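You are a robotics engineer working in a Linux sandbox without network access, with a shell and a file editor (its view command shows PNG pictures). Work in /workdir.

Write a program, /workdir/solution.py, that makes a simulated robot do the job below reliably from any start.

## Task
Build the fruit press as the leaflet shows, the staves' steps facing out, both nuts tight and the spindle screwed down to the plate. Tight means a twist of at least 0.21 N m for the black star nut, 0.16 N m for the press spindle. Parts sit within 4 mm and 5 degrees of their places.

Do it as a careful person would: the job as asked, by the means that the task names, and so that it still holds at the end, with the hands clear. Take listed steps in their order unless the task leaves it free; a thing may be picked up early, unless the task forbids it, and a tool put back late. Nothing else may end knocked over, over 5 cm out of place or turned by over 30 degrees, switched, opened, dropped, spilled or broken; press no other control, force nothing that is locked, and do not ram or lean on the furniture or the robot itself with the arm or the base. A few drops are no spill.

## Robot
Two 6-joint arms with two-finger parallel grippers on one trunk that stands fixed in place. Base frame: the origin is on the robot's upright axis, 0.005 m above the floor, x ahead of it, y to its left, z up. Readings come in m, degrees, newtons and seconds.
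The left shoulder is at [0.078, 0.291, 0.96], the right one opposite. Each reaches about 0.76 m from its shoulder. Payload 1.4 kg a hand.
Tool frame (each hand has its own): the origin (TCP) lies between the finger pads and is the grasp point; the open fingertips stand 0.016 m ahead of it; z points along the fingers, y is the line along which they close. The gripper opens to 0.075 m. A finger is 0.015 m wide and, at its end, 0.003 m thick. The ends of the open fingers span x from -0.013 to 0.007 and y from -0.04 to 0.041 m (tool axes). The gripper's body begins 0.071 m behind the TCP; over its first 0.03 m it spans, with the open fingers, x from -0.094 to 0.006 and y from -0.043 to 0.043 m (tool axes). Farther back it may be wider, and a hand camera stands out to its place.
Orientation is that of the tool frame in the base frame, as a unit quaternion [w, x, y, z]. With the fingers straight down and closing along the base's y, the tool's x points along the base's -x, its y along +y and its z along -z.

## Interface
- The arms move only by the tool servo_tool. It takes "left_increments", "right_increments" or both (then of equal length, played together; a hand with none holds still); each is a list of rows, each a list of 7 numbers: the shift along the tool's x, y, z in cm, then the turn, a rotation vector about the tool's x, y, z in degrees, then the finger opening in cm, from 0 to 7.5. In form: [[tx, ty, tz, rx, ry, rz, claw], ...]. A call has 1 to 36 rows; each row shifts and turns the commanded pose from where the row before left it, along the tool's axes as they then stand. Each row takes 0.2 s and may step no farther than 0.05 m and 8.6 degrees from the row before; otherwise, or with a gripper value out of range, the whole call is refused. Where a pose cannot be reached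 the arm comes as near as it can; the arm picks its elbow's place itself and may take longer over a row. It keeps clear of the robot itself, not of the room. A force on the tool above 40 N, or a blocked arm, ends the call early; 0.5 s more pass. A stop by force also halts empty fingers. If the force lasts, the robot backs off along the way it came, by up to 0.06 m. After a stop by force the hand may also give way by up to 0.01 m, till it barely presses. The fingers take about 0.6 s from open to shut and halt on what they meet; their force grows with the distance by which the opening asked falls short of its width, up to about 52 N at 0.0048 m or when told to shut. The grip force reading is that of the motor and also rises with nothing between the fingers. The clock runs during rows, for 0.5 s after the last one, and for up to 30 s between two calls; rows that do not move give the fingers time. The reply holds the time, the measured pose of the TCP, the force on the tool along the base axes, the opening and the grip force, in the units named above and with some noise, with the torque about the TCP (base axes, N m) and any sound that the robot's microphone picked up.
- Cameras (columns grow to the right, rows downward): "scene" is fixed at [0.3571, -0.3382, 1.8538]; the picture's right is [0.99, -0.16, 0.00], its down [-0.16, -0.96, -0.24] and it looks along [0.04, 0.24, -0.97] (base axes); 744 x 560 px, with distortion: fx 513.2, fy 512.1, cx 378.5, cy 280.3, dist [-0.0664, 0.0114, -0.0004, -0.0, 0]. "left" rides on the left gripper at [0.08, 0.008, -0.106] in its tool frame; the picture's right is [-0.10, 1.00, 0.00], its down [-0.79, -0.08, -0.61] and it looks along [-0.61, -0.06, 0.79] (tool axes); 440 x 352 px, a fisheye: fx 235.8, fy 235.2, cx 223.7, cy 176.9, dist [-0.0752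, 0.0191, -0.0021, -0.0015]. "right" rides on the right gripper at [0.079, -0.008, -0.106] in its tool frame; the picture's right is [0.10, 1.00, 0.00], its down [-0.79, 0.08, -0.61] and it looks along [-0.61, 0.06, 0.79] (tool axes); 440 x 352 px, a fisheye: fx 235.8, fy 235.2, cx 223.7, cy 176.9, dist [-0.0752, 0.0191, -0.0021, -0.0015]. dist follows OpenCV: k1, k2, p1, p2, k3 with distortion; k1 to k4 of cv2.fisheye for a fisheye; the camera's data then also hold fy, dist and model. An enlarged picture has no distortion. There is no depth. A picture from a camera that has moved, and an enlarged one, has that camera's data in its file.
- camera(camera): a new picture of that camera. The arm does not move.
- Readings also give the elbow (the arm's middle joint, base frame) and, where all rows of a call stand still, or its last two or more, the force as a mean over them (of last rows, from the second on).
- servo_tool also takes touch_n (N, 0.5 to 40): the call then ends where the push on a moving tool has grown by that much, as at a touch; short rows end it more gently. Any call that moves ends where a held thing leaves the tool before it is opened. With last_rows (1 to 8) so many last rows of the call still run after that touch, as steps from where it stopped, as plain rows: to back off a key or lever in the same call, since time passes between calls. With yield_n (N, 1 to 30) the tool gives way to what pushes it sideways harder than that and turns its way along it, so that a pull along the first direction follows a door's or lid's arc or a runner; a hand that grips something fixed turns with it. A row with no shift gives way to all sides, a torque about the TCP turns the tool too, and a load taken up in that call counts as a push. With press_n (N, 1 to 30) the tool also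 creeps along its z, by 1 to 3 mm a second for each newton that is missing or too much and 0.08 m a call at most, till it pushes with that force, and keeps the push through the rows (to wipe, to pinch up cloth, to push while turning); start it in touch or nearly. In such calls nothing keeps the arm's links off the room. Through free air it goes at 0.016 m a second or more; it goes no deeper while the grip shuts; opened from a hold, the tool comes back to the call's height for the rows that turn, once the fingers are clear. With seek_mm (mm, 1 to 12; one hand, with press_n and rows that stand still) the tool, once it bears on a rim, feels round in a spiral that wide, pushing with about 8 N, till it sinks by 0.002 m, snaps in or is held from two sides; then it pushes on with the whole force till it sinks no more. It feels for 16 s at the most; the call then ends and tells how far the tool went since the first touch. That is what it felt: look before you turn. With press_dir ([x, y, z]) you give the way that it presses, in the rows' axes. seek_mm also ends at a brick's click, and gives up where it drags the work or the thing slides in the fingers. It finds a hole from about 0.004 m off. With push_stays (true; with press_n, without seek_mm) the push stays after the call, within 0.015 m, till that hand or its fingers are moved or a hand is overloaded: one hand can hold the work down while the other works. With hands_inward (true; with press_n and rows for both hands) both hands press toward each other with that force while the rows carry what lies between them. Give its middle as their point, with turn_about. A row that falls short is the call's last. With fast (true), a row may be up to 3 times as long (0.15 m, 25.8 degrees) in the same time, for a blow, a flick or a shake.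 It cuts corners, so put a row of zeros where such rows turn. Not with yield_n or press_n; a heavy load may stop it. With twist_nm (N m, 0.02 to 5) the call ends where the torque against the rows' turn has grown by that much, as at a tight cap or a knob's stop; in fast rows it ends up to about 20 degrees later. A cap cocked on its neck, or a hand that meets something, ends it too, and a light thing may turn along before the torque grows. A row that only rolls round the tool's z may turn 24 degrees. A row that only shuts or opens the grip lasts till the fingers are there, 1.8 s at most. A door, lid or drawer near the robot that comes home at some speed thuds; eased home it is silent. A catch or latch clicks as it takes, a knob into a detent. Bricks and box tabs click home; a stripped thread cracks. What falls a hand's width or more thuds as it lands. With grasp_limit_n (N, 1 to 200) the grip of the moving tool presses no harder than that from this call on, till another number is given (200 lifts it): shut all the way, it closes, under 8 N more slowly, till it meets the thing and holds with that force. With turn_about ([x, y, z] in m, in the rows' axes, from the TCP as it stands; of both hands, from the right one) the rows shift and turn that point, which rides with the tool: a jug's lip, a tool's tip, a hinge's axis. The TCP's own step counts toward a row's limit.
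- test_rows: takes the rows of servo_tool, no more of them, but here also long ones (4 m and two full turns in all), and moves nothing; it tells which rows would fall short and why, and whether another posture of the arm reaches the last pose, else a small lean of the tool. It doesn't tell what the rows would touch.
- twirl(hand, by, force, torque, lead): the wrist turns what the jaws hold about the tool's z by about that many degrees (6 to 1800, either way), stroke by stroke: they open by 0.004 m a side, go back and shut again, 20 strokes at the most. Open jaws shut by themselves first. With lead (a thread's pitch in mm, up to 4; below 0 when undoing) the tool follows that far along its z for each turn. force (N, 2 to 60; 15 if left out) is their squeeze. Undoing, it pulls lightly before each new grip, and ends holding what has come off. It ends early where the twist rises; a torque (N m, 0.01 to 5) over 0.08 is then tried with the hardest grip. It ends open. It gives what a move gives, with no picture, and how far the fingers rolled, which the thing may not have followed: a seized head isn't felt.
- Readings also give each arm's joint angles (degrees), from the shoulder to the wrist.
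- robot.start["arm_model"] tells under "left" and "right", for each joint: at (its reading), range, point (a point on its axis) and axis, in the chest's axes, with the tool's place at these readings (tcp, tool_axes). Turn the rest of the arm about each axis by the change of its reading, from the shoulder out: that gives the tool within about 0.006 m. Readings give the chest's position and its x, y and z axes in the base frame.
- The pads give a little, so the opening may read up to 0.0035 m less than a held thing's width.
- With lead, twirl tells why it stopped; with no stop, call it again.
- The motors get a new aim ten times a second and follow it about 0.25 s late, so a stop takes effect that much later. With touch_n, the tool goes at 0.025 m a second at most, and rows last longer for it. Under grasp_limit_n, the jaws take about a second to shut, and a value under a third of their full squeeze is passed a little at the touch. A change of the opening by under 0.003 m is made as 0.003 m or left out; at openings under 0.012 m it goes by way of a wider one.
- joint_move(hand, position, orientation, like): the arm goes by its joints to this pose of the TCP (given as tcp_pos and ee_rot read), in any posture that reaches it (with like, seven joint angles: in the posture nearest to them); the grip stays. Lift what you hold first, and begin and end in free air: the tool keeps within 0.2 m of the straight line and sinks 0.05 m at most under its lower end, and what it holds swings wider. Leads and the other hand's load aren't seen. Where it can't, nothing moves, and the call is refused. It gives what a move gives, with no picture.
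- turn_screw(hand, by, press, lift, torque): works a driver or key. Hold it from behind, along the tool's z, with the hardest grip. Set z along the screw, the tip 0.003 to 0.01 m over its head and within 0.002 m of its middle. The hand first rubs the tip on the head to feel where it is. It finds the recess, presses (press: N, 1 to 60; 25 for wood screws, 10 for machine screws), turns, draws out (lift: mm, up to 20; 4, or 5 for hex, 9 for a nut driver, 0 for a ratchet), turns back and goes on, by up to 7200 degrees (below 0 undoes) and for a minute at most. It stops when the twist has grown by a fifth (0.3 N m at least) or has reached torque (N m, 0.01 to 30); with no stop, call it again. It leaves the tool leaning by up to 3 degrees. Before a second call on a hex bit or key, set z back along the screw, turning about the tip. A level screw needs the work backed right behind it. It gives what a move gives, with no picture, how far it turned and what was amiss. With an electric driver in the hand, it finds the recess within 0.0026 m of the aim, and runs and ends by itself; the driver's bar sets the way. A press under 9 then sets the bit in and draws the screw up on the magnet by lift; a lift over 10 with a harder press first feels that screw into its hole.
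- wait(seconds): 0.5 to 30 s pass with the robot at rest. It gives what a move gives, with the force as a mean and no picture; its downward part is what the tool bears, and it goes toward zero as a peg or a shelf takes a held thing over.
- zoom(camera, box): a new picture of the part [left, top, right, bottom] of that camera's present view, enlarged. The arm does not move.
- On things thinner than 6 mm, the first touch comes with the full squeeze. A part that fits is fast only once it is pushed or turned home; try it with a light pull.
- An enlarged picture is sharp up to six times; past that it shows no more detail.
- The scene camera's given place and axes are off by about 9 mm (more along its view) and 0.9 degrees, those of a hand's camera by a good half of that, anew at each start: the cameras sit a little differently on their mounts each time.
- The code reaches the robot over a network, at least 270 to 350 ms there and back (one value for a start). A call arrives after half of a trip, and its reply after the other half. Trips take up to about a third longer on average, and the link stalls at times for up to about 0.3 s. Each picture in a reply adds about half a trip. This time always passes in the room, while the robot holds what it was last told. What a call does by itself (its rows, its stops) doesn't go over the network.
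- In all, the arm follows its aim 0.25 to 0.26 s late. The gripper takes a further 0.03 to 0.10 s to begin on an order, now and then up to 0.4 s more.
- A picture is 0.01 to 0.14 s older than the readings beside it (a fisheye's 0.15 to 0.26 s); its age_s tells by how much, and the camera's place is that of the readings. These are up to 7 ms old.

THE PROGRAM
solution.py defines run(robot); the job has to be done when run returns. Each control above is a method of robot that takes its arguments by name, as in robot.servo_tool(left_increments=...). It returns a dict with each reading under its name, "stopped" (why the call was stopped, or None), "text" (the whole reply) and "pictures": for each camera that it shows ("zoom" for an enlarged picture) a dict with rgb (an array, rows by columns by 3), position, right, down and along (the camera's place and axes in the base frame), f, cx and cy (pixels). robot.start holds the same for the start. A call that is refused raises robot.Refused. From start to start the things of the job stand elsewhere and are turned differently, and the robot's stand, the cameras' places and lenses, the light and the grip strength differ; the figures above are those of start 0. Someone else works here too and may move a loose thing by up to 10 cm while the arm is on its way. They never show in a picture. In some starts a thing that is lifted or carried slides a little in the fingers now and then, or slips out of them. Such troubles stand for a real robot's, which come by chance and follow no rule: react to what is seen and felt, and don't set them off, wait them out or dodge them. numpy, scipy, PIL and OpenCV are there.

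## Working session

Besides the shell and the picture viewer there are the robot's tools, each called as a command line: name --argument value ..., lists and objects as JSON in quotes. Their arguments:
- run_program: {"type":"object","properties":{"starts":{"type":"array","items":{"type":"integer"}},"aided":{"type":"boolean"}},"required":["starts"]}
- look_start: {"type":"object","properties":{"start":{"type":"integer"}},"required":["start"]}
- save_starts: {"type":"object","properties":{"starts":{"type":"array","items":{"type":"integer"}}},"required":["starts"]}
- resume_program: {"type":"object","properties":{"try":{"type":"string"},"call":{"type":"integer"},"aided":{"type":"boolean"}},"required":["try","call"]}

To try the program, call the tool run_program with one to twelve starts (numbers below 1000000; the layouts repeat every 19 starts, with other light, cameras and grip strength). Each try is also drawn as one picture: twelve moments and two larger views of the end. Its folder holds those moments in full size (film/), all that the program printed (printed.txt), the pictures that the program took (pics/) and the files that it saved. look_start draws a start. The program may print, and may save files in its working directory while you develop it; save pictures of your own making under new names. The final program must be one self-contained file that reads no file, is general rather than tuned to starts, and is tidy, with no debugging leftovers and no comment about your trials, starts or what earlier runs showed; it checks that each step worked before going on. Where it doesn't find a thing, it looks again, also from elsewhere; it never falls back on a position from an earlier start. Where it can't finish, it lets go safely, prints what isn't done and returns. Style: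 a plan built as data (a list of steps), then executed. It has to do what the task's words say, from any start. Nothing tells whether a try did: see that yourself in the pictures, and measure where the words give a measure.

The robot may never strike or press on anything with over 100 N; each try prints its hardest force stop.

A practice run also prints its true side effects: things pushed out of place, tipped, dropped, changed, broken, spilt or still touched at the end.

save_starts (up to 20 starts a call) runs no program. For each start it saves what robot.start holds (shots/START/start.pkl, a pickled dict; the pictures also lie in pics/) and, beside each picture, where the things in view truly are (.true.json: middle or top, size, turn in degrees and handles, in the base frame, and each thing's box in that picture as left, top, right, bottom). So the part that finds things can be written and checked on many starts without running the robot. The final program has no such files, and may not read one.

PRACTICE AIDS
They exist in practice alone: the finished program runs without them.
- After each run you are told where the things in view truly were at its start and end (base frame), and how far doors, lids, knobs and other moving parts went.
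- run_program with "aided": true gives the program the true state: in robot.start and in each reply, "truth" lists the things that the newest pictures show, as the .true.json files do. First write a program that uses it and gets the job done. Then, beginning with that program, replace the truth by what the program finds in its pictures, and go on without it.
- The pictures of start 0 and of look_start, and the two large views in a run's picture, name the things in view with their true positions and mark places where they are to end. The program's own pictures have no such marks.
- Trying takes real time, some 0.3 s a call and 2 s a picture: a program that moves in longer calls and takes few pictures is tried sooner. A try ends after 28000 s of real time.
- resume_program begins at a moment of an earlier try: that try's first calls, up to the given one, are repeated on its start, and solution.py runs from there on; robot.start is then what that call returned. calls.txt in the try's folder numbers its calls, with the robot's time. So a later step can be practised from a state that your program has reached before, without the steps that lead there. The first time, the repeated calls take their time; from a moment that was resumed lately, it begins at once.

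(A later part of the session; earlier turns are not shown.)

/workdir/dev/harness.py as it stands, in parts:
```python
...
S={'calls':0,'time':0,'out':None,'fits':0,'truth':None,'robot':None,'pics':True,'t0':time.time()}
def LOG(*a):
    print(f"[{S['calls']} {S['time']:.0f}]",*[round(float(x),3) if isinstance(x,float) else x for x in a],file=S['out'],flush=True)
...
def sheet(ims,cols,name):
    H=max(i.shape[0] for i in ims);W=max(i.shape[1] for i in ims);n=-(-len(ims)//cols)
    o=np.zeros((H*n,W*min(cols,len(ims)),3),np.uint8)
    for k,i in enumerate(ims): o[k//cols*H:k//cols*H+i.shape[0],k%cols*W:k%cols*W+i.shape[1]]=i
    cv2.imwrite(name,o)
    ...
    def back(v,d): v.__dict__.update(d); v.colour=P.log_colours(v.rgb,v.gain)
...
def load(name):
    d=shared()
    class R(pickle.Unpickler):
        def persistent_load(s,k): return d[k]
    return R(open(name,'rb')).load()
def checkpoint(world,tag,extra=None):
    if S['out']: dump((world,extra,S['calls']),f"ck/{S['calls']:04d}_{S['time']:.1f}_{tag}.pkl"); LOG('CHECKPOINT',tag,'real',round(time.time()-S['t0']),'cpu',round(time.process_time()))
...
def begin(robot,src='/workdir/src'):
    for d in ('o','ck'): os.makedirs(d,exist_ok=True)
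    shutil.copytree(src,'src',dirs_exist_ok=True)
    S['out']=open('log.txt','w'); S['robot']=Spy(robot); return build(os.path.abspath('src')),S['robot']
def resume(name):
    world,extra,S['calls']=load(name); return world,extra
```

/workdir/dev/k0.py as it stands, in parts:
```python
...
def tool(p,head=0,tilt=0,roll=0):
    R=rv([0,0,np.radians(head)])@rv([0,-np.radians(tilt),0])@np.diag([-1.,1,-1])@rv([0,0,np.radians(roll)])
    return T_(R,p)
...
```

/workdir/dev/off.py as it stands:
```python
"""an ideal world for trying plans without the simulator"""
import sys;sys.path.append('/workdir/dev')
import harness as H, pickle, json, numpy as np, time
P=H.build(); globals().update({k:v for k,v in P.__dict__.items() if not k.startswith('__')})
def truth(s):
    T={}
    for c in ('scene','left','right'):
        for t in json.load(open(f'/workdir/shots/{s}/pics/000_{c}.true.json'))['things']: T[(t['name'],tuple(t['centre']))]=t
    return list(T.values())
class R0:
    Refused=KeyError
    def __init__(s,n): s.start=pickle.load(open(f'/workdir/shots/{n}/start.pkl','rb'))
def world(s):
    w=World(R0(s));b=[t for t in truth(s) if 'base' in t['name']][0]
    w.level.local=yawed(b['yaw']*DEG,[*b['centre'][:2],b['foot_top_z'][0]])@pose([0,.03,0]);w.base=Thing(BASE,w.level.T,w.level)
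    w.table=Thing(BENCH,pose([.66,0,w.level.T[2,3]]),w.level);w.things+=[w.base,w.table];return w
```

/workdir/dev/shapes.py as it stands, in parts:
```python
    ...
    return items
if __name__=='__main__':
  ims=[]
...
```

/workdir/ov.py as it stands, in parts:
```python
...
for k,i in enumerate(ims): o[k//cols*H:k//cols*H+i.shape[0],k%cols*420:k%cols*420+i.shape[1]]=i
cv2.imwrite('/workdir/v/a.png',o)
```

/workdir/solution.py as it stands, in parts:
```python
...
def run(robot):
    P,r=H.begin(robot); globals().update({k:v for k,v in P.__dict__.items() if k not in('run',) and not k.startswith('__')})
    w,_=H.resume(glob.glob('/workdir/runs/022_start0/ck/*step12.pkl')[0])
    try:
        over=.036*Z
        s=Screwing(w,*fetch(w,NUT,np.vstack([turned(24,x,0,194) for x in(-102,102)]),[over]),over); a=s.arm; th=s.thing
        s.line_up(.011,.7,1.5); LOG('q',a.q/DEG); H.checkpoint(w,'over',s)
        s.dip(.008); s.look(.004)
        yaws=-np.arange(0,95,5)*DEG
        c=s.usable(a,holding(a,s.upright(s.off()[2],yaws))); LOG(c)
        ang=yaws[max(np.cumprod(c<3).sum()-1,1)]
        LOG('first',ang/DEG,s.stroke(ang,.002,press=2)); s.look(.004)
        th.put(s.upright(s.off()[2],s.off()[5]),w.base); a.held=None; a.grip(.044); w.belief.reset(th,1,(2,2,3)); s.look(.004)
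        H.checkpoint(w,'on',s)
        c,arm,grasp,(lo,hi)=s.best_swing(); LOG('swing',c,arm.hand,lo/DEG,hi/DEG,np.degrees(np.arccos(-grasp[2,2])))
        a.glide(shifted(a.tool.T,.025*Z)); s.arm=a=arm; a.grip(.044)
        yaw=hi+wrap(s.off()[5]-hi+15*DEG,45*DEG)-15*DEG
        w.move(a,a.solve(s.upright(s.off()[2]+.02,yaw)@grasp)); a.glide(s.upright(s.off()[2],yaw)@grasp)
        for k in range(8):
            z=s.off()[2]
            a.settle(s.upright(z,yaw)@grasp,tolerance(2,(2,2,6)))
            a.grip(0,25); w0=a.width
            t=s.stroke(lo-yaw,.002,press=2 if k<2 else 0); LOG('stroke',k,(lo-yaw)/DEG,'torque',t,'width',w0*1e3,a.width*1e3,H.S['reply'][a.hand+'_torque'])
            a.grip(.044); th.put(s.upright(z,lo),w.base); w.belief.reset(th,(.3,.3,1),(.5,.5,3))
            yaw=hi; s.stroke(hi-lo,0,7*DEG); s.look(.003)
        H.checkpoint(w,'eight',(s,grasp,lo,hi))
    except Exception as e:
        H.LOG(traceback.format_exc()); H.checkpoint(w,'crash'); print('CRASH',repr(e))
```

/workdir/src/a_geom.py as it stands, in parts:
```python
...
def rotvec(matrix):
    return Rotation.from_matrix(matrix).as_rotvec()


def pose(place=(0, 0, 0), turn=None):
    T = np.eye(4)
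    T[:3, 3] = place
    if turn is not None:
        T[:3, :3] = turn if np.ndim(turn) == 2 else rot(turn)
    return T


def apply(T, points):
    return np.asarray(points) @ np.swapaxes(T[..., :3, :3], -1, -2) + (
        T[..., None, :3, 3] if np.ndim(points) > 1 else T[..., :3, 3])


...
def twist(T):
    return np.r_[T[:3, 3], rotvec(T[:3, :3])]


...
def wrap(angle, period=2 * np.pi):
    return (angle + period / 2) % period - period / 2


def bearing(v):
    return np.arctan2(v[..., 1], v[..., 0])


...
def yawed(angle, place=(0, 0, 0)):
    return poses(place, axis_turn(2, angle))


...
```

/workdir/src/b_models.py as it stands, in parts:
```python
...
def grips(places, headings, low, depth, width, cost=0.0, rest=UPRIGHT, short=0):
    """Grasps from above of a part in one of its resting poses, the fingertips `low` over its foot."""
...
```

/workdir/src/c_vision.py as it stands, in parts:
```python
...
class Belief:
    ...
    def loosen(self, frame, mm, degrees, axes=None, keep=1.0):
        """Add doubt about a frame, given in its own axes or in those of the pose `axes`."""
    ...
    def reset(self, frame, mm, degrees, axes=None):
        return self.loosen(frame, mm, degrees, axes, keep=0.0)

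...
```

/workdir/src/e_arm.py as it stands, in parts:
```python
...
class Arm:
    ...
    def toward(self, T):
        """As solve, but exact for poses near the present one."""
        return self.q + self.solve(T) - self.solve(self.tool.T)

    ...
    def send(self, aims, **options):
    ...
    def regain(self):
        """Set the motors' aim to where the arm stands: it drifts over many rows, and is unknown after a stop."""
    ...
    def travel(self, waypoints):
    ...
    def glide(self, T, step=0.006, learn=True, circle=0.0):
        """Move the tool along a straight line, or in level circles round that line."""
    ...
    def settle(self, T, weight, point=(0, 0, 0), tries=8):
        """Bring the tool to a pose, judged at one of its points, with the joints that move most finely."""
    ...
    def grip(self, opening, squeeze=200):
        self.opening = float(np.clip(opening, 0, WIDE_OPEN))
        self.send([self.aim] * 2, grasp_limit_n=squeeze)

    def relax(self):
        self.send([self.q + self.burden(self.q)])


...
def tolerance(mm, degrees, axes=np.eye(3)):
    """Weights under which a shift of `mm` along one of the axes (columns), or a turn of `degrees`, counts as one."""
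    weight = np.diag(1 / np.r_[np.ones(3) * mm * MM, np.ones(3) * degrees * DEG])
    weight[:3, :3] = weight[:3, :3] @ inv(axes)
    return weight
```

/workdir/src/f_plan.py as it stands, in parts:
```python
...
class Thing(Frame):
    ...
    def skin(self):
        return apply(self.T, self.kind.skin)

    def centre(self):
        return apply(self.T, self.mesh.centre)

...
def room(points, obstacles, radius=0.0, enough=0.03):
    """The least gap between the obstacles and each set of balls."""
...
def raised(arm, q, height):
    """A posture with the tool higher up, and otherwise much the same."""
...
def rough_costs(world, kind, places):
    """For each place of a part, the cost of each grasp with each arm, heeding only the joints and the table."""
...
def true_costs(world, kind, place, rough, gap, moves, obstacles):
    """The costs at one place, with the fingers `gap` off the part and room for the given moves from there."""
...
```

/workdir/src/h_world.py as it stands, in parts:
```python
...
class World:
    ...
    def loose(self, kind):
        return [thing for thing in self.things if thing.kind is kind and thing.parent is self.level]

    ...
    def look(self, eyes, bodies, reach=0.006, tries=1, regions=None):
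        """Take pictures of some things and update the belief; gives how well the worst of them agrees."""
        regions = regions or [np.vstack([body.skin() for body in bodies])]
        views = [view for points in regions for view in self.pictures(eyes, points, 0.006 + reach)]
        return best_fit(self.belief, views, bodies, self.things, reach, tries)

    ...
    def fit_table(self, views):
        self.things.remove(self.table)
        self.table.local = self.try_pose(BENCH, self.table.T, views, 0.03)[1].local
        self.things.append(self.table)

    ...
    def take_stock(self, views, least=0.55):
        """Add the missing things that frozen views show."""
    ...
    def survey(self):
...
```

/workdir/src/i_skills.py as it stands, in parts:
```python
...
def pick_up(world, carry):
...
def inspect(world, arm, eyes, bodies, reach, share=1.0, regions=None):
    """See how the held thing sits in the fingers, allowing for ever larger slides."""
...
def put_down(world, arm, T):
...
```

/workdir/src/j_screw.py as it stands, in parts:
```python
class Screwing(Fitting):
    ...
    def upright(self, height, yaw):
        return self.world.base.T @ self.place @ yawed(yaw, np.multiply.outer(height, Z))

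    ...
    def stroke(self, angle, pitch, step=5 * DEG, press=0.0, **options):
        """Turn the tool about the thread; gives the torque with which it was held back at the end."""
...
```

```bash
cd /workdir && python - <<'E'
s=open('solution.py').read()
a=s.index("        for k in range(8):"); b=s.index("    except Exception")
s=s[:a]+'''        def back(look=True):
            a.grip(.044); th.put(s.upright(z,lo),w.base); w.belief.reset(th,(.2,.2,1),(.3,.3,3))
            now=bearing((inv(s.upright(0,0))@a.tool.T@inv(grasp))[:3,0])
            s.stroke(wrap(hi-now),0,7*DEG)
            if look: s.look(.003)
        z=s.off()[2]
        for k in range(30):
            a.settle(s.upright(z,yaw)@grasp,tolerance(4,(3,3,6))); a.regain()
            a.grip(0,15); w0=a.width
            try: t=s.stroke(lo-yaw,.00125,twist_nm=.25)
            except Stopped as e: t=None
            LOG('stroke',k,(lo-yaw)/DEG,'torque',t,'width',w0*1e3,a.width*1e3,H.S['reply'][a.hand+'_torque'])
            z-=.00031; lk=k%6==0 or z<.001 or t is None; back(lk); yaw=hi
            if lk: z=s.off()[2]; yaw=hi+wrap(s.off()[5]-hi+20*DEG,45*DEG)-20*DEG
            if z<.0003: break
        H.checkpoint(w,'near',(s,grasp,lo,hi))
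        for F in (8,8,8,8,15,25,52,52):
            yaw=hi+wrap(s.off()[5]-hi+20*DEG,45*DEG)-20*DEG
            a.glide(s.upright(0,yaw)@grasp); a.settle(s.upright(0,yaw)@grasp,tolerance(2,(2,2,4))); a.regain()
            a.grip(0,F); axis=s.upright(0,0); T0=a.tool.T
            path=a.toward(axis@yawed(-np.arange(0,41)*DEG)@inv(axis)@T0); way=np.clip(np.gradient(path,axis=0)/(.04*DEG),-1,1)
            aims=path+way*np.where(way>0,*a.lag); o=[]
            for i in range(1,41,5):
                a.send(aims[i:i+5]); rd=H.S['reply']
                o.append('%.1f/%.2f/%.1f'%(i+4+rotvec((a.tool.T@inv(T0))[:3,:3])[2]/DEG,rd[a.hand+'_torque'][2],a.width*1e3))
            print('F',F,*o); a.relax(); a.grip(.044); y0=s.off()[5]; best=[]
            for d in (0,15,30):
                th.put(s.upright(s.off()[2],y0-d*DEG),w.base); w.belief.reset(th,(.2,.2,.5),(.3,.3,8)); best.append((w.look([a.eye],[th,w.base],.003),s.off()[5]))
            th.put(s.upright(s.off()[2],max(best)[1]),w.base); w.belief.loosen(w.base,(2,2,0),(0,0,2)); s.look(.004); print('  turned',(y0-s.off()[5])/DEG%45,'z',s.off()[2]*1e3)
'''+s[b:]
open('solution.py','w').write(s)
E
```

```text
(no output)
```

resume_program --try "022_start0" --call 734 --aided true

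```text
start 0: the program ran to its end; ended at 1952 s after 371 calls; force stops 0; side effects: none; picture: runs/025_start0/film.png
truly, at the start (base frame, m): fruit press base middle [0.561, -0.039, 0.839], turned -84.0 degrees; white juice cup middle [0.406, -0.288, 0.752], turned 168.0 degrees; oak stave middle [0.403, 0.362, 0.783], turned 146.0 degrees; oak stave middle [0.39, 0.087, 0.783], turned 12.0 degrees; oak stave middle [0.331, 0.073, 0.783], turned -130.0 degrees; oak stave middle [0.322, 0.203, 0.783], turned 155.0 degrees; oak stave middle [0.534, 0.353, 0.783], turned -41.0 degrees; oak stave middle [0.493, 0.198, 0.783], turned 101.0 degrees; oak stave middle [0.403, 0.036, 0.783], turned -81.0 degrees; oak stave middle [0.317, 0.252, 0.783], turned 161.0 degrees; wide black hoop middle [0.594, 0.218, 0.743], turned -90.0 degrees; narrow steel hoop middle [0.665, -0.31, 0.743], turned -81.0 degrees; oak pressing plate middle [0.509, -0.286, 0.783], turned 98.0 degrees; red crossbar middle [0.592, -0.483, 0.746], turned 177.0 degrees; black star nut middle [0.381, -0.16, 0.743], turned -113.0 degrees; black star nut middle [0.374, -0.089, 0.743], turned 11.0 degrees
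truly, at the end (base frame, m): fruit press base middle [0.561, -0.039, 0.839], turned -84.0 degrees; white juice cup middle [0.477, -0.047, 0.768], turned 99.0 degrees; oak stave middle [0.555, -0.081, 0.845], turned 141.0 degrees; oak stave middle [0.648, -0.03, 0.845], turned -84.0 degrees; oak stave middle [0.597, -0.094, 0.845], turned -174.0 degrees; oak stave middle [0.585, 0.022, 0.845], turned 6.0 degrees; oak stave middle [0.636, -0.073, 0.845], turned -130.0 degrees; oak stave middle [0.533, -0.042, 0.845], turned 96.0 degrees; oak stave middle [0.627, 0.009, 0.845], turned -39.0 degrees; oak stave middle [0.545, 0.0, 0.845], turned 51.0 degrees; wide black hoop middle [0.592, -0.035, 0.821], turned -174.0 degrees; narrow steel hoop middle [0.591, -0.034, 0.878], turned -174.0 degrees; oak pressing plate middle [0.592, -0.034, 0.861], turned 104.0 degrees; red crossbar middle [0.59, -0.035, 0.926], turned -84.0 degrees; black star nut middle [0.601, -0.137, 0.939], turned 95.0 degrees; black star nut middle [0.374, -0.089, 0.743], turned 11.0 degrees
F 8 0.7/0.18/27.6 0.6/0.15/27.6 0.5/0.13/27.6 0.6/0.10/27.6 0.8/0.18/27.6 0.8/0.18/27.6 0.3/0.18/27.6 0.3/0.14/27.6
  turned 39.43683818112416 z 0.3663548591352761
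F 8 0.4/0.19/27.2 0.7/0.16/27.2 0.7/0.19/27.2 0.9/0.29/27.2 1.1/0.36/27.2 1.4/0.43/27.6 1.5/0.40/27.6 1.7/0.37/28.4
  turned 30.751725887468897 z 0.4294659971890713
F 8 1.0/0.36/28.0 1.0/0.38/28.4 1.3/0.41/28.8 1.5/0.42/29.2 1.4/0.38/29.2 1.2/0.33/29.2 1.2/0.27/28.8 0.7/0.20/28.4
  turned 1.6403563292380328 z 0.4164035544751421
F 8 1.3/0.46/27.6 0.9/0.39/28.4 1.0/0.38/28.8 1.2/0.40/29.2 1.4/0.34/29.2 1.0/0.29/29.2 0.8/0.21/28.8 0.6/0.15/28.4
  turned 1.2330363266755926 z 0.4845663705003167
F 15 2.1/0.59/27.6 2.1/0.52/28.0 1.5/0.53/28.8 1.6/0.47/28.8 2.0/0.46/29.2 1.7/0.42/29.2 1.3/0.29/28.8 1.0/0.20/28.4
  turned 3.0800849741489142 z 0.3239496025582156
F 25 1.9/0.70/27.2 2.8/0.79/27.2 3.1/0.87/27.2 3.2/0.86/27.6 2.9/0.85/28.4 2.5/0.71/28.8 2.6/0.74/29.2 2.2/0.64/29.2
  turned 12.978472010720704 z 0.3484252420329348
F 52 2.3/1.01/26.8 2.9/1.13/26.8 3.7/1.23/26.8 4.2/1.36/27.2 4.6/1.54/27.2 5.1/1.63/27.2 5.4/1.68/27.6 5.6/1.68/28.0
  turned 27.487842426741985 z 0.2618207395470584
F 52 4.4/1.52/27.2 5.9/1.70/27.6 5.9/1.68/28.0 5.5/1.59/28.8 5.1/1.48/28.8 4.8/1.34/29.2 4.3/1.24/28.8 3.9/1.08/28.8
  turned 5.243219300522321 z 0.3815728348900427
```

```bash
cd /workdir && d=$(ls runs | tail -1); echo $d; ./lg $d "settle\|truth" swing | head -90
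```

```text
025_start0
[781 1207] swing 1.31 right 15.0 105.0 54.0
[789 1235] stroke 0 -95.20 torque -0.53 width 27.2 27.2 [0.0, -0.06, 0.05]
[794 1241] seen [0.03 -0.01 7.3 -0.06 0.01 15.32] 0.28 |1x 3 (0.85, 273) (0.73, 172)
[798 1256] stroke 1 -90.31 torque -0.84 width 27.2 27.2 [0.01, 0.0, 0.04]
[804 1278] stroke 2 -90.0 torque -1.38 width 27.2 27.2 [0.13, 0.1, 0.0]
[810 1298] stroke 3 -90.0 torque -0.28 width 27.2 27.2 [-0.11, 0.08, 0.0]
[816 1320] stroke 4 -90.0 torque -2.24 width 27.2 27.2 [0.01, -0.02, 0.05]
[822 1340] stroke 5 -90.0 torque -1.44 width 27.2 27.2 [-0.02, -0.14, -0.1]
[829 1362] stroke 6 -90.0 torque -1.14 width 27.2 27.2 [0.02, -0.08, 0.06]
[834 1368] seen [0.02 -0. 5.4 -0.12 0. 15.74] 0.28 |1x 3 (0.84, 288) (0.73, 170)
[838 1384] stroke 7 -90.74 torque -2.47 width 27.6 27.6 [0.06, -0.02, -0.02]
[844 1405] stroke 8 -90.0 torque -0.73 width 27.2 27.2 [0.01, 0.03, 0.0]
[850 1426] stroke 9 -90.0 torque -0.88 width 27.2 27.2 [-0.1, -0.03, -0.07]
[856 1448] stroke 10 -90.0 torque 0.66 width 27.2 27.2 [0.03, -0.04, 0.11]
[862 1468] stroke 11 -90.0 torque -1.40 width 27.2 27.2 [-0.04, 0.08, 0.04]
[867 1486] stroke 12 -90.0 torque -1.90 width 27.2 27.2 [0.0, -0.04, 0.06]
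[872 1493] seen [-0.02 0.01 3.22 -0.05 0.01 15.48] 0.29 |1x 3 (0.78, 252) (0.76, 134)
[876 1509] stroke 13 -90.48 torque -1.63 width 27.2 27.2 [0.04, 0.11, 0.04]
[882 1530] stroke 14 -90.0 torque -1.40 width 27.2 27.2 [-0.05, -0.08, 0.01]
[888 1551] stroke 15 -90.0 torque -3.56 width 27.2 27.2 [0.15, 0.07, -0.02]
[894 1572] stroke 16 -90.0 torque -1.63 width 27.2 27.2 [-0.09, -0.05, -0.05]
[900 1591] stroke 17 -90.0 torque -0.16 width 27.2 27.2 [0.09, 0.07, 0.06]
[905 1611] stroke 18 -90.0 torque -2.94 width 27.2 27.2 [0.1, 0.05, 0.01]
[910 1617] seen [0.02 0.02 1.52 -0.07 0.03 15.04] 0.29 |1x 3 (0.75, 258) (0.74, 134)
[914 1634] stroke 19 -90.03 torque -0.01 width 27.2 27.2 [0.06, 0.07, 0.06]
[920 1654] stroke 20 -90.0 torque -2.98 width 27.2 27.2 [0.12, 0.06, 0.04]
[925 1660] seen [0.02 0.03 0.87 -0.04 0.02 15.18] 0.29 |1x 3 (0.77, 263) (0.75, 171)
[928 1673] stroke 21 -90.18 torque -0.16 width 27.2 27.2 [0.08, 0.15, 0.08]
[933 1679] seen [0. 0.03 0.59 -0.08 0.03 15.54] 0.29 |1x 3 (0.77, 225) (0.75, 135)
[937 1696] stroke 22 -90.53 torque -2.44 width 27.2 27.2 [0.06, 0.05, 0.01]
[942 1702] seen [0.02 0.03 0.23 -0.09 -0.02 15.27] 0.29 |1x 3 (0.83, 232) (0.73, 134)
[942 1702] CHECKPOINT near real 998 cpu 7
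[962 1728] seen [-0. 0. 0.37 -0.05 -0.01 -24.17] 0.3 |4x 3 (0.8, 152) (0.7, 84)
[982 1756] seen [0.02 0.04 0.43 -0. -0.02 -54.92] 0.33 |4x 3 (0.82, 148) (0.75, 77)
[1005 1795] seen [0.03 0.02 0.42 -0.01 -0. -56.56] 0.32 |4x 3 (0.83, 163) (0.74, 66)
[1024 1825] seen [0.01 0.02 0.48 0.02 -0.01 -57.8 ] 0.32 |4x 3 (0.8, 150) (0.75, 64)
[1044 1857] seen [0. 0.03 0.32 -0.05 -0.02 -60.88] 0.30 |4x 3 (0.79, 176) (0.72, 72)
[1064 1888] seen [-0.01 0.04 0.35 0.02 -0.01 -73.85] 0.32 |4x 3 (0.79, 138) (0.73, 72)
[1084 1920] seen [-0.03 -0.02 0.26 0.03 -0. -56.34] 0.29 |4x 3 (0.82, 144) (0.75, 99)
[1105 1948] seen [0.01 0.02 0.38 0.01 -0.01 -61.59] 0.32 |4x 3 (0.8, 137) (0.72, 75)
```

```bash
cd /workdir/dev && cat > t.py <<'E'
from off import *
for s in range(19):
    w,_,_=H.load(f'/workdir/dev/sv/w{s}.pkl'); o=[]
    for k,_ in STOCK:
        for th in w.loose(k) if len(k.grasps) else []:
            r=rough_costs(w,k,th.T[None])[0]
            fixed=[t for t in w.things if not len(t.kind.grasps)]
            c=[true_costs(w,k,th.T,r,.005,LIFT,ob).min() for ob in ([],fixed,[t for t in w.things if t is not th])]
            if c[2]>3+k.costs.min():
                a=min(w.arms,key=lambda a:norm((th.T-a.root.T)[:2,3])); d=(th.centre()-a.root.T[:3,3])
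                ax=th.T[:3,0] if th.T[2,2]>.9 else th.T[:3,2]
                near=[(t.kind.name,round(room(th.skin(),[t],enough=.1)*1e3)) for t in w.things if t not in(th,w.table) and room(th.skin(),[t],enough=.1)<.07]
                print(s,k.name,a.hand,'r %.3f'%norm(d[:2]),'z %.3f'%d[2],'up' if th.T[2,2]>.9 else 'lying','relyaw',round(wrap(bearing(ax)-bearing(d))/DEG),np.round([r.min(),*c],1),*near)
E
python t.py
```

```text
1 stave left r 0.742 z -0.167 up relyaw -2 [0.5 0.5 0.5 inf] ('black hoop', 64)
1 spindle right r 0.658 z -0.198 lying relyaw 2 [inf inf inf inf] ('steel hoop', 57)
5 black hoop left r 0.706 z -0.222 up relyaw 104 [inf inf inf inf] ('base', 38) ('stave', 45)
6 crossbar right r 0.149 z -0.205 up relyaw 100 [0.2 0.2 inf inf] ('trunk', 62) ('base', 69) ('plate', 49) ('spindle holder', 20) ('cup', 33) ('spindle', 47)
6 black hoop right r 0.726 z -0.208 up relyaw 47 [inf inf inf inf] ('nut', 59)
7 black hoop left r 0.751 z -0.207 up relyaw 74 [inf inf inf inf] ('base', 40) ('rack', 54) ('stave', 40) ('stave', -3)
7 stave right r 0.754 z -0.166 up relyaw -53 [inf inf inf inf] ('base', 58) ('leaflet', 64) ('black hoop', 40)
7 stave left r 0.793 z -0.167 up relyaw 5 [inf inf inf inf] ('stave', 61)
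7 stave right r 0.677 z -0.199 lying relyaw 123 [3.4 4.1 inf inf] ('base', 38) ('rack', 36) ('black hoop', -3)
8 crossbar right r 0.169 z -0.211 up relyaw -14 [ 0.  0. inf inf] ('trunk', 68) ('cup', 56)
8 black hoop left r 0.845 z -0.214 up relyaw 163 [inf inf inf inf] ('rack', 55) ('stave', 52)
8 stave right r 0.793 z -0.175 up relyaw -103 [inf inf inf inf] ('black hoop', 53)
8 stave right r 0.656 z -0.175 up relyaw 62 [0.2 0.2 inf inf] ('base', 25)
11 black hoop left r 0.702 z -0.216 up relyaw 178 [0.  0.  0.1 inf] ('stave', 56)
11 stave right r 0.715 z -0.175 up relyaw 174 [ 0.  0. inf inf] ('base', 21)
11 spindle right r 0.505 z -0.207 lying relyaw -111 [ 0.  0. inf inf] ('spindle holder', 6)
12 crossbar right r 0.143 z -0.211 up relyaw 34 [ 0.  0. inf inf] ('plate', 25) ('spindle holder', 54) ('cup', 27)
12 black hoop right r 0.870 z -0.214 up relyaw 70 [inf inf inf inf]
12 stave right r 0.683 z -0.175 up relyaw -129 [0.2 0.2 inf inf] ('base', 53) ('leaflet', 31)
12 spindle right r 0.210 z -0.209 lying relyaw 168 [0.3 0.3 inf inf] ('trunk', 60) ('spindle holder', 64)
13 steel hoop right r 0.722 z -0.203 up relyaw 79 [inf inf inf inf] ('leaflet', 57) ('plate', 64) ('spindle', 56)
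13 spindle right r 0.683 z -0.197 lying relyaw 84 [inf inf inf inf] ('steel hoop', 56)
15 black hoop left r 0.743 z -0.216 up relyaw 72 [inf inf inf inf] ('base', 49)
16 black hoop left r 0.673 z -0.221 up relyaw 89 [0.5 0.5 0.5 inf] ('stave', 68) ('stave', 45) ('stave', 46)
17 stave left r 0.717 z -0.178 up relyaw 141 [inf inf inf inf] ('base', 66) ('leaflet', 25)
18 stave right r 0.748 z -0.172 up relyaw -80 [0.8 0.9 inf inf] ('base', 17) ('leaflet', 20)
18 spindle right r 0.449 z -0.207 lying relyaw -45 [0.  0.3 inf inf] ('plate', 54) ('spindle holder', 2)
```

```bash
cd /workdir/dev && cat > top.py <<'E'
from off import *
import cv2
COL={UNKNOWN:(200,200,200),TABLE:(190,220,190),WOOD:(60,130,190),RED:(40,40,200),BLACK:(0,0,0),STEEL:(160,130,130),WHITE:(255,255,255),BRASS:(0,200,220),GREY:(110,100,100)}
def top(w,label='',sc=420):
    im=np.full((int(1.3*sc),int(1.0*sc),3),235,np.uint8); px=lambda p:np.round(np.c_[p[:,0]*sc,(0.6-p[:,1])*sc]*16).astype(np.int32)
    tri=[]
    for t in w.things:
        p=apply(t.T,t.mesh.points)
        tri+=[(p[f,2].mean()-(t.kind is TRUNK)*.17*1-(t.kind is BENCH),p[f],m) for f,m in zip(t.mesh.faces,t.mesh.material)]
    for z,p,m in sorted(tri,key=lambda a:a[0]): cv2.fillConvexPoly(im,px(p),COL[m],cv2.LINE_AA,4)
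    for a in w.arms:
        for r in (.01,.66,.75): cv2.circle(im,tuple(int(v) for v in px(a.root.T[None,:3,3])[0]),int(r*sc*16),(255,120,0),1,cv2.LINE_AA,4)
    cv2.putText(im,str(label),(5,20),0,.7,(0,0,255),2); return im
if __name__=='__main__':
    H.sheet([top(H.load(f'/workdir/dev/sv/w{s}.pkl')[0],s) for s in sys.argv[1:]],4,'/workdir/v/a.png')
E
python top.py 6 7 8 12 15 11 17 18
```

```text
(no output)
```

View /workdir/v/a.png

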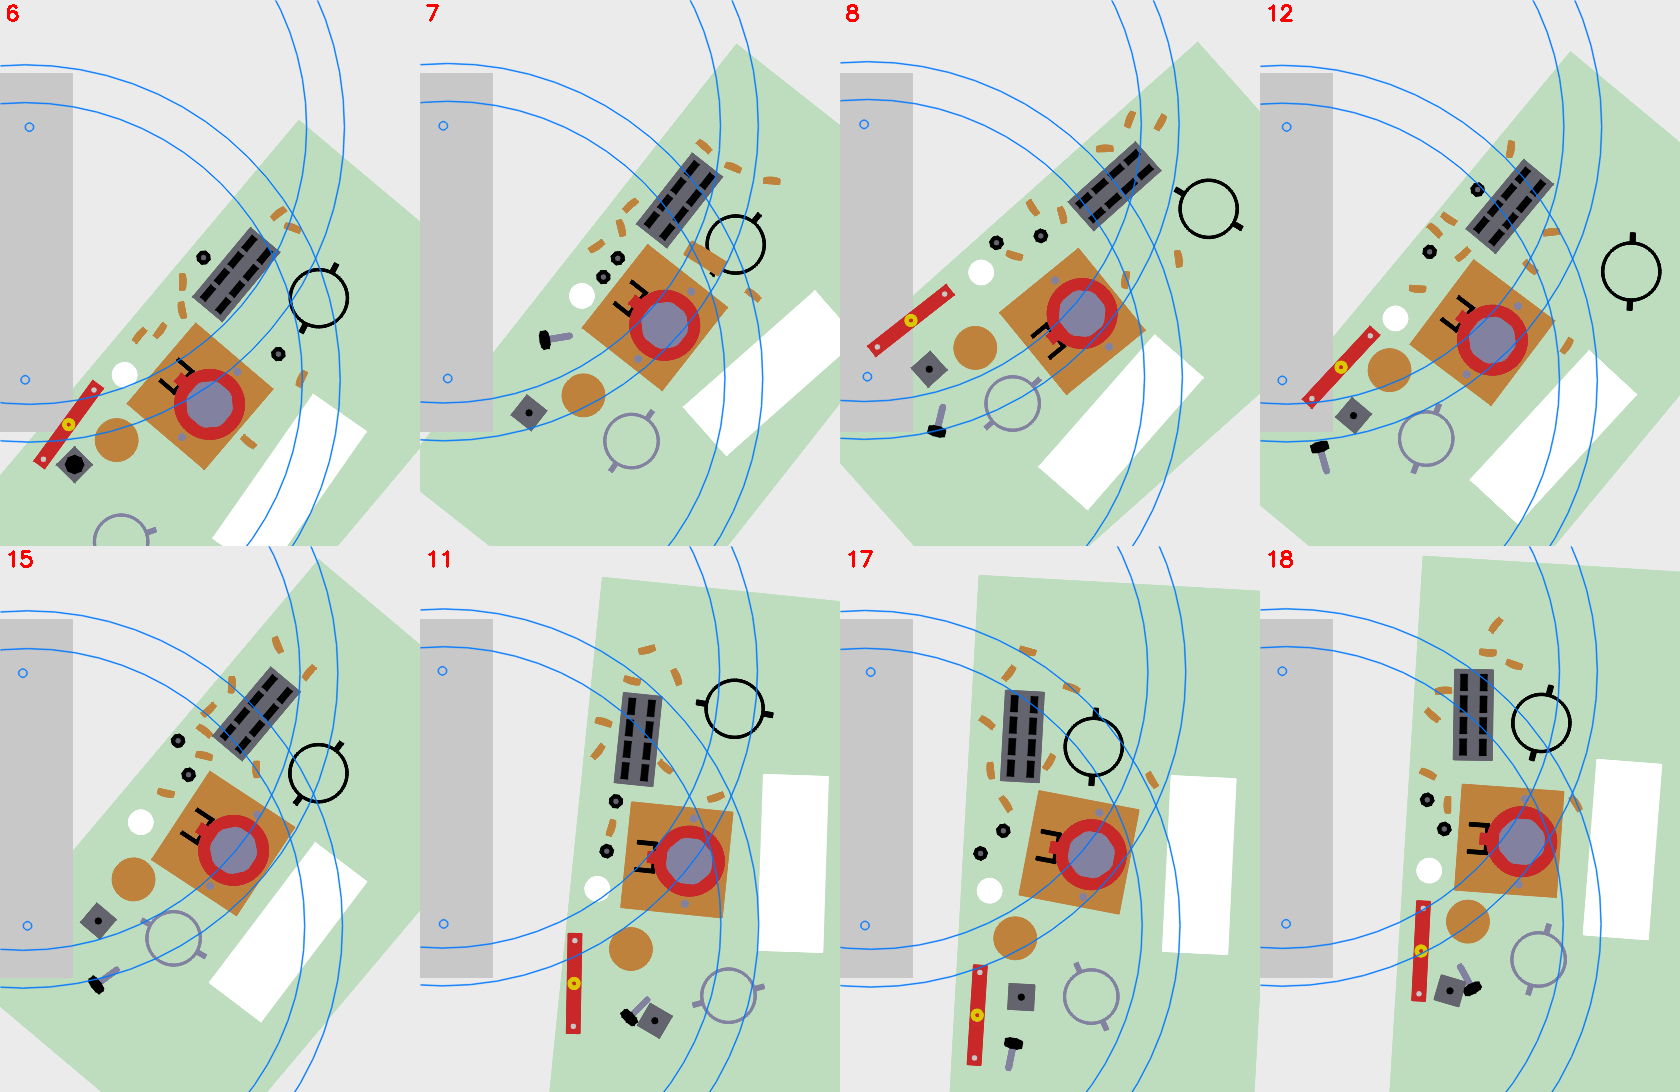

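```bash
cd /workdir/dev && cat > t.py <<'E'
from off import *
import copy
def variant(k,g):
    v=copy.copy(k); v.grasps,v.widths,v.costs=(np.array([x[i] for x in g]) for i in range(3)); return v
HOR=pose(np.array([-66,0,19.1])*MM,90*DEG*Y)@yawed(22.5*DEG)
V={STAVE:{'shallow':grips([(0,-2.25)],(0,180),84,9,8.5,short=9)+grips([(0,-3.4)],(90,-90),84,9,36,short=4),
  'skew20':grips([(0,-2.25)],(20,-20,160,200),80,13,21),'skew35':grips([(0,-2.25)],(35,-35,145,215),80,13,28),'skew50':grips([(0,-2.25)],(50,-50,130,230),80,13,34),
  'edge12':grips([(0,-3.4)],(78,102,-78,-102),80,13,37,short=2)},
 SPINDLE:{'faces':grips(CENTRE,(90,-90),27,11,12,0,HOR),'shaft':grips([(-5,0)],(0,180),8,12,11.2,0,SPINDLE_LYING),'tip':grips([(-20,0)],(0,180),4,12,11.2,0,SPINDLE_LYING)},
 BAR:{str(x):grips([(x,0),(-x,0)],(0,180),3,13,30) for x in (40,60,80,105)}}
for s in range(19):
    w,_,_=H.load(f'/workdir/dev/sv/w{s}.pkl'); o=[]
    for k in V:
        for th in w.loose(k):
            fixed=[t for t in w.things if not len(t.kind.grasps)]
            f=lambda k:true_costs(w,k,th.T,rough_costs(w,k,th.T[None])[0],.005,LIFT,fixed).min(1).round(1)
            if f(k).min()>2: print(s,k.name,'r %.3f'%min(norm((th.T-a.root.T)[:2,3]) for a in w.arms),*[(n,f(variant(k,g))) for n,g in V[k].items()])
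E
python t.py | sed 's/array//g'; python - <<'E'
import json,glob
for s in (7,15,26,34):
    for f in glob.glob(f'/workdir/shots/{s}/pics/000_*.true.json'):
        print(s,[(t['name'],t['centre'],t['yaw']) for t in json.load(open(f))['things'] if 'crossbar' in t['name'] or 'base' in t['name']])
E
```

```text
1 spindle r 0.623 ('faces', ([inf, inf])) ('shaft', ([inf, inf])) ('tip', ([inf, inf]))
6 crossbar r 0.149 ('40', ([inf, inf])) ('60', ([inf, inf])) ('80', ([inf, inf])) ('105', ([inf, 0.4]))
7 stave r 0.754 ('shallow', ([inf, inf])) ('skew20', ([inf, inf])) ('skew35', ([inf, inf])) ('skew50', ([inf, inf])) ('edge12', ([inf, inf]))
7 stave r 0.793 ('shallow', ([inf, inf])) ('skew20', ([inf, inf])) ('skew35', ([inf, inf])) ('skew50', ([inf, inf])) ('edge12', ([inf, inf]))
7 stave r 0.703 ('shallow', ([inf, inf])) ('skew20', ([inf, inf])) ('skew35', ([inf, inf])) ('skew50', ([inf, inf])) ('edge12', ([inf, inf]))
8 stave r 0.793 ('shallow', ([inf, inf])) ('skew20', ([inf, inf])) ('skew35', ([inf, inf])) ('skew50', ([inf, inf])) ('edge12', ([inf, inf]))
8 stave r 0.656 ('shallow', ([inf, inf])) ('skew20', ([inf, inf])) ('skew35', ([inf, 2.8])) ('skew50', ([1.5, 0.9])) ('edge12', ([0.6, 0.9]))
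8 crossbar r 0.169 ('40', ([inf, inf])) ('60', ([0.5, inf])) ('80', ([ 0., inf])) ('105', ([0., 0.]))
11 stave r 0.715 ('shallow', ([inf, inf])) ('skew20', ([inf, inf])) ('skew35', ([0.3, inf])) ('skew50', ([ 0., inf])) ('edge12', ([0.3, inf]))
11 spindle r 0.518 ('faces', ([inf,  0.])) ('shaft', ([inf, inf])) ('tip', ([inf, inf]))
12 stave r 0.683 ('shallow', ([inf, inf])) ('skew20', ([inf, 0.6])) ('skew35', ([inf, inf])) ('skew50', ([inf, inf])) ('edge12', ([inf, inf]))
12 spindle r 0.244 ('faces', ([inf,  0.])) ('shaft', ([inf, inf])) ('tip', ([inf,  0.]))
12 crossbar r 0.143 ('40', ([0.4, inf])) ('60', ([0. , 1.3])) ('80', ([0., 0.])) ('105', ([0., 0.]))
13 spindle r 0.680 ('faces', ([inf, inf])) ('shaft', ([inf, inf])) ('tip', ([inf, inf]))
15 spindle r 0.238 ('faces', ([inf, 0.1])) ('shaft', ([inf, 1.6])) ('tip', ([inf, 0.7]))
17 stave r 0.717 ('shallow', ([1.3, inf])) ('skew20', ([ 0., inf])) ('skew35', ([ 0., inf])) ('skew50', ([ 0., inf])) ('edge12', ([inf, inf]))
18 stave r 0.748 ('shallow', ([inf, inf])) ('skew20', ([inf, inf])) ('skew35', ([inf, inf])) ('skew50', ([inf, inf])) ('edge12', ([inf, inf]))
18 spindle r 0.425 ('faces', ([inf, 0.5])) ('shaft', ([inf, inf])) ('tip', ([inf, inf]))
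7 [('fruit press base', [0.565, -0.151, 0.848], -128.0), ('red crossbar', [0.183, -0.317, 0.755], -141.0)]
7 [('fruit press base', [0.565, -0.151, 0.848], -128.0), ('red crossbar', [0.183, -0.317, 0.755], -141.0)]
7 [('fruit press base', [0.565, -0.151, 0.848], -128.0), ('red crossbar', [0.183, -0.317, 0.755], -141.0)]
15 [('fruit press base', [0.524, -0.108, 0.838], -124.0), ('red crossbar', [0.161, -0.219, 0.746], -138.0)]
15 [('fruit press base', [0.524, -0.108, 0.838], -124.0), ('red crossbar', [0.161, -0.219, 0.746], -138.0)]
15 [('fruit press base', [0.524, -0.108, 0.838], -124.0), ('red crossbar', [0.161, -0.219, 0.746], -138.0)]
26 [('fruit press base', [0.557, -0.081, 0.834], -128.0), ('red crossbar', [0.174, -0.247, 0.742], -141.0)]
26 [('fruit press base', [0.557, -0.081, 0.834], -128.0), ('red crossbar', [0.174, -0.247, 0.742], -141.0)]
26 [('fruit press base', [0.557, -0.081, 0.834], -128.0), ('red crossbar', [0.174, -0.247, 0.742], -141.0)]
34 [('fruit press base', [0.524, -0.108, 0.837], -124.0), ('red crossbar', [0.161, -0.219, 0.745], -138.0)]
34 [('fruit press base', [0.524, -0.108, 0.837], -124.0), ('red crossbar', [0.161, -0.219, 0.745], -138.0)]
34 [('fruit press base', [0.524, -0.108, 0.837], -124.0), ('red crossbar', [0.161, -0.219, 0.745], -138.0)]
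```

```bash
cd /workdir && cat dev/jobcost.py; cat > solution.py <<'E'
import sys;sys.path.append('/workdir/dev')
import harness as H, traceback, numpy as np, glob
def run(robot):
    P,r=H.begin(robot); globals().update({k:v for k,v in P.__dict__.items() if k not in('run',) and not k.startswith('__')})
    w,views=H.resume(glob.glob('/workdir/runs/022_start9/ck/*survey.pkl')[0]); w.fit_table(views); w.take_stock(views)
    def setg(k,g): k.grasps,k.widths,k.costs=(np.array([x[i] for x in g]) for i in range(3))
    def choose(th,gap=.005):
        k=th.kind; c=true_costs(w,k,th.T,rough_costs(w,k,th.T[None])[0],gap,LIFT,[t for t in w.things if t is not th]); i,g=np.unravel_index(c.argmin(),c.shape)
        LOG('choose',c.min(),i,LEANS[g%len(LEANS)]/DEG); return w.arms[i],g
    try:
        th=w.loose(BAR)[0]
        for x in (45,75,106):
            setg(BAR,grips([(x,0),(-x,0)],(0,180),3,13,30)); a,g=choose(th); T=th.T.copy()
            pick_up(w,Carry(th,a,g,None,None))
            a.travel([raised(a,a.q,.05)]); inspect(w,a,[a.eye,w.eye],[th],.008); LOG('in hand',twist(th.local@BAR.grasps[g])/np.repeat([MM,DEG],3))
            put_down(w,a,T)
    except Exception as e:
        H.LOG(traceback.format_exc()); H.checkpoint(w,'crash'); print('CRASH',repr(e))
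E
```

```text
from off import *
from multiprocessing import Pool
def turns(n,x,y,z,first=0): return yawed(first*DEG+np.arange(n)*2*np.pi/n,np.array([x,y,z])*MM)
JOB=[(CUP,turns(24,0,-132,12.2)[:1],.02),(STAVE,POCKETS,.041),(BLACK_HOOP,turns(2,0,0,76,90),.1),(STEEL_HOOP,turns(2,0,0,133,90),.045),(PLATE,turns(1,0,0,76),.1),(BAR,turns(2,0,0,178),.05),(NUT,turns(24,102,0,194)[:3],.03),(NUT,turns(24,-102,0,194)[:3],.03),(SPINDLE,turns(24,0,0,172)[:3],.05)]
def cost(w,T):
    w.base.put(T,w.level); keep=w.things; w.things=[t for t in keep if not len(t.kind.grasps)]; out=[]
    for kind,places,h in JOB:
        pl=T@places; mv=[pose(h*Z)]
        if kind is STAVE: out.append('%5.1f'%filling_costs(w,kind,pl,mv).min()); w.things+=[Thing(kind,p,w.base) for p in pl]; continue
        C=np.array([true_costs(w,kind,p,r,LEAST_GAP,mv,w.things) for p,r in zip(pl,rough_costs(w,kind,pl))])
        lean=LEANS[np.arange(C.shape[2])%len(LEANS)]/DEG
        ok=C<C.min()+.5
        out.append('%4.1f/%2.0f'%(C.min(),np.abs(lean[ok.any((0,1))]).min(initial=99))); w.things.append(Thing(kind,pl[0],w.base))
    w.things=keep; return ' '.join(out)
def one(s):
    w,_,_=H.load(f'/workdir/dev/sv/w{s}.pkl'); T=w.base.T
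    return '\n'.join(f'{s:2d} {d:.2f} '+cost(w,shifted(T,-d*w.table.T[:3,0])) for d in (0,.045,.09))
print('cup staves black steel plate bar nut nut spindle')
for o in Pool(2).map(one,range(19)): print(o)
```

resume_program --try "022_start9" --call 94 --aided true

```text
start 9: the program ran to its end; ended at 333 s after 99 calls; force stops 0; side effects: none; picture: runs/026_start9/film.png
truly, at the start (base frame, m): fruit press base middle [0.578, -0.07, 0.836], turned -93.0 degrees; white juice cup middle [0.399, -0.114, 0.75], turned 165.0 degrees; oak stave middle [0.45, 0.35, 0.78], turned -65.0 degrees; oak stave middle [0.386, 0.173, 0.78], turned -16.0 degrees; oak stave middle [0.417, 0.065, 0.78], turned 6.0 degrees; oak stave middle [0.503, 0.359, 0.78], turned -85.0 degrees; oak stave middle [0.557, 0.172, 0.78], turned 91.0 degrees; oak stave middle [0.544, 0.116, 0.78], turned 96.0 degrees; oak stave middle [0.406, 0.02, 0.78], turned -7.0 degrees; oak stave middle [0.573, 0.329, 0.78], turned -30.0 degrees; wide black hoop middle [0.661, 0.198, 0.741], turned -97.0 degrees; narrow steel hoop middle [0.688, -0.427, 0.741], turned 137.0 degrees; oak pressing plate middle [0.47, -0.281, 0.781], turned -75.0 degrees; red crossbar middle [0.367, -0.303, 0.744], turned -93.0 degrees; black star nut middle [0.37, 0.114, 0.741], turned -50.0 degrees; black star nut middle [0.37, -0.044, 0.741], turned -102.0 degrees
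truly, at the end (base frame, m): fruit press base middle [0.578, -0.07, 0.836], turned -93.0 degrees; white juice cup middle [0.399, -0.114, 0.75], turned 165.0 degrees; oak stave middle [0.45, 0.35, 0.78], turned -65.0 degrees; oak stave middle [0.386, 0.173, 0.78], turned -16.0 degrees; oak stave middle [0.417, 0.065, 0.78], turned 6.0 degrees; oak stave middle [0.503, 0.359, 0.78], turned -85.0 degrees; oak stave middle [0.557, 0.172, 0.78], turned 91.0 degrees; oak stave middle [0.544, 0.116, 0.78], turned 96.0 degrees; oak stave middle [0.406, 0.02, 0.78], turned -7.0 degrees; oak stave middle [0.573, 0.329, 0.78], turned -30.0 degrees; wide black hoop middle [0.661, 0.198, 0.741], turned -97.0 degrees; narrow steel hoop middle [0.688, -0.427, 0.741], turned 137.0 degrees; oak pressing plate middle [0.47, -0.281, 0.781], turned -75.0 degrees; red crossbar middle [0.367, -0.305, 0.744], turned -93.0 degrees; black star nut middle [0.37, 0.114, 0.741], turned -50.0 degrees; black star nut middle [0.37, -0.044, 0.741], turned -102.0 degrees
```

```bash
cd /workdir && d=$(ls runs | tail -1); echo $d; ./lg $d "settle" | head -60
```

```text
026_start9
[94 151] choose 0.0 1 -18.0
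[99 184] truth crossbar [1.2 -1. -1.8] yaw 0.1 tilt 0.0 0 true z 0 |1x 2 (0.65, 488)
[104 194] gripped crossbar 30.0 29.7 |1x 1 (0.64, 299)
[107 196] truth crossbar [0.6 -0.8 -2.6] yaw -0.1 tilt 0.9 1 true z 32 |2x 2 (0.58, 403)
[107 196] in hand [-1.76 -0.04 1.28 0.2 0.74 -0.16]
[111 201] in hand [-2.02 0.01 2.11 0.34 0.92 -0.09] |1x 2 (0.64, 432)
[124 221] truth crossbar [0.9 -1.3 -1.9] yaw 0.6 tilt 0.0 0 true z 0 |2x 2 (0.64, 482)
[124 221] choose 0.0 1 -12.0
[129 226] truth crossbar [0.7 -1.1 -1.9] yaw 0.7 tilt 0.0 0 true z 0 |1x 2 (0.62, 541)
[138 242] gripped crossbar 30.0 29.7 |1x 1 (0.63, 289)
[141 245] truth crossbar [1.2 -0.8 -1.7] yaw 0.7 tilt 0.1 0 true z 35 |2x 2 (0.6, 436)
[141 245] in hand [0.07 -0.01 0.69 0.02 0.27 0.15]
[145 249] in hand [-0.42 0.01 1.06 0.04 0.15 0.17] |1x 2 (0.62, 450)
[156 266] truth crossbar [0.6 -0.8 -1.9] yaw 0.7 tilt 0.0 0 true z 0 |2x 2 (0.63, 540)
[156 266] choose 0.0 0 36.0
[164 288] truth crossbar [0.6 -1.3 -1.9] yaw 0.8 tilt 0.0 0 true z 0 |1x 2 (0.69, 503)
[171 301] gripped crossbar 30.0 29.7 |1x 1 (0.72, 238)
[174 304] truth crossbar [0.9 -1. -2.2] yaw 0.2 tilt 4.2 4 true z 0 |1x 2 (0.65, 490)
[174 304] in hand [-1.84 -0.18 1.45 0.22 0.84 -0.23]
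[178 308] in hand [-1.7 -0.18 0.93 0.1 1.27 -0.29] |1x 2 (0.7, 487)
[193 332] truth crossbar [0.6 -0.8 -1.9] yaw -0.1 tilt 0.0 0 true z 0 |2x 2 (0.64, 500)
```

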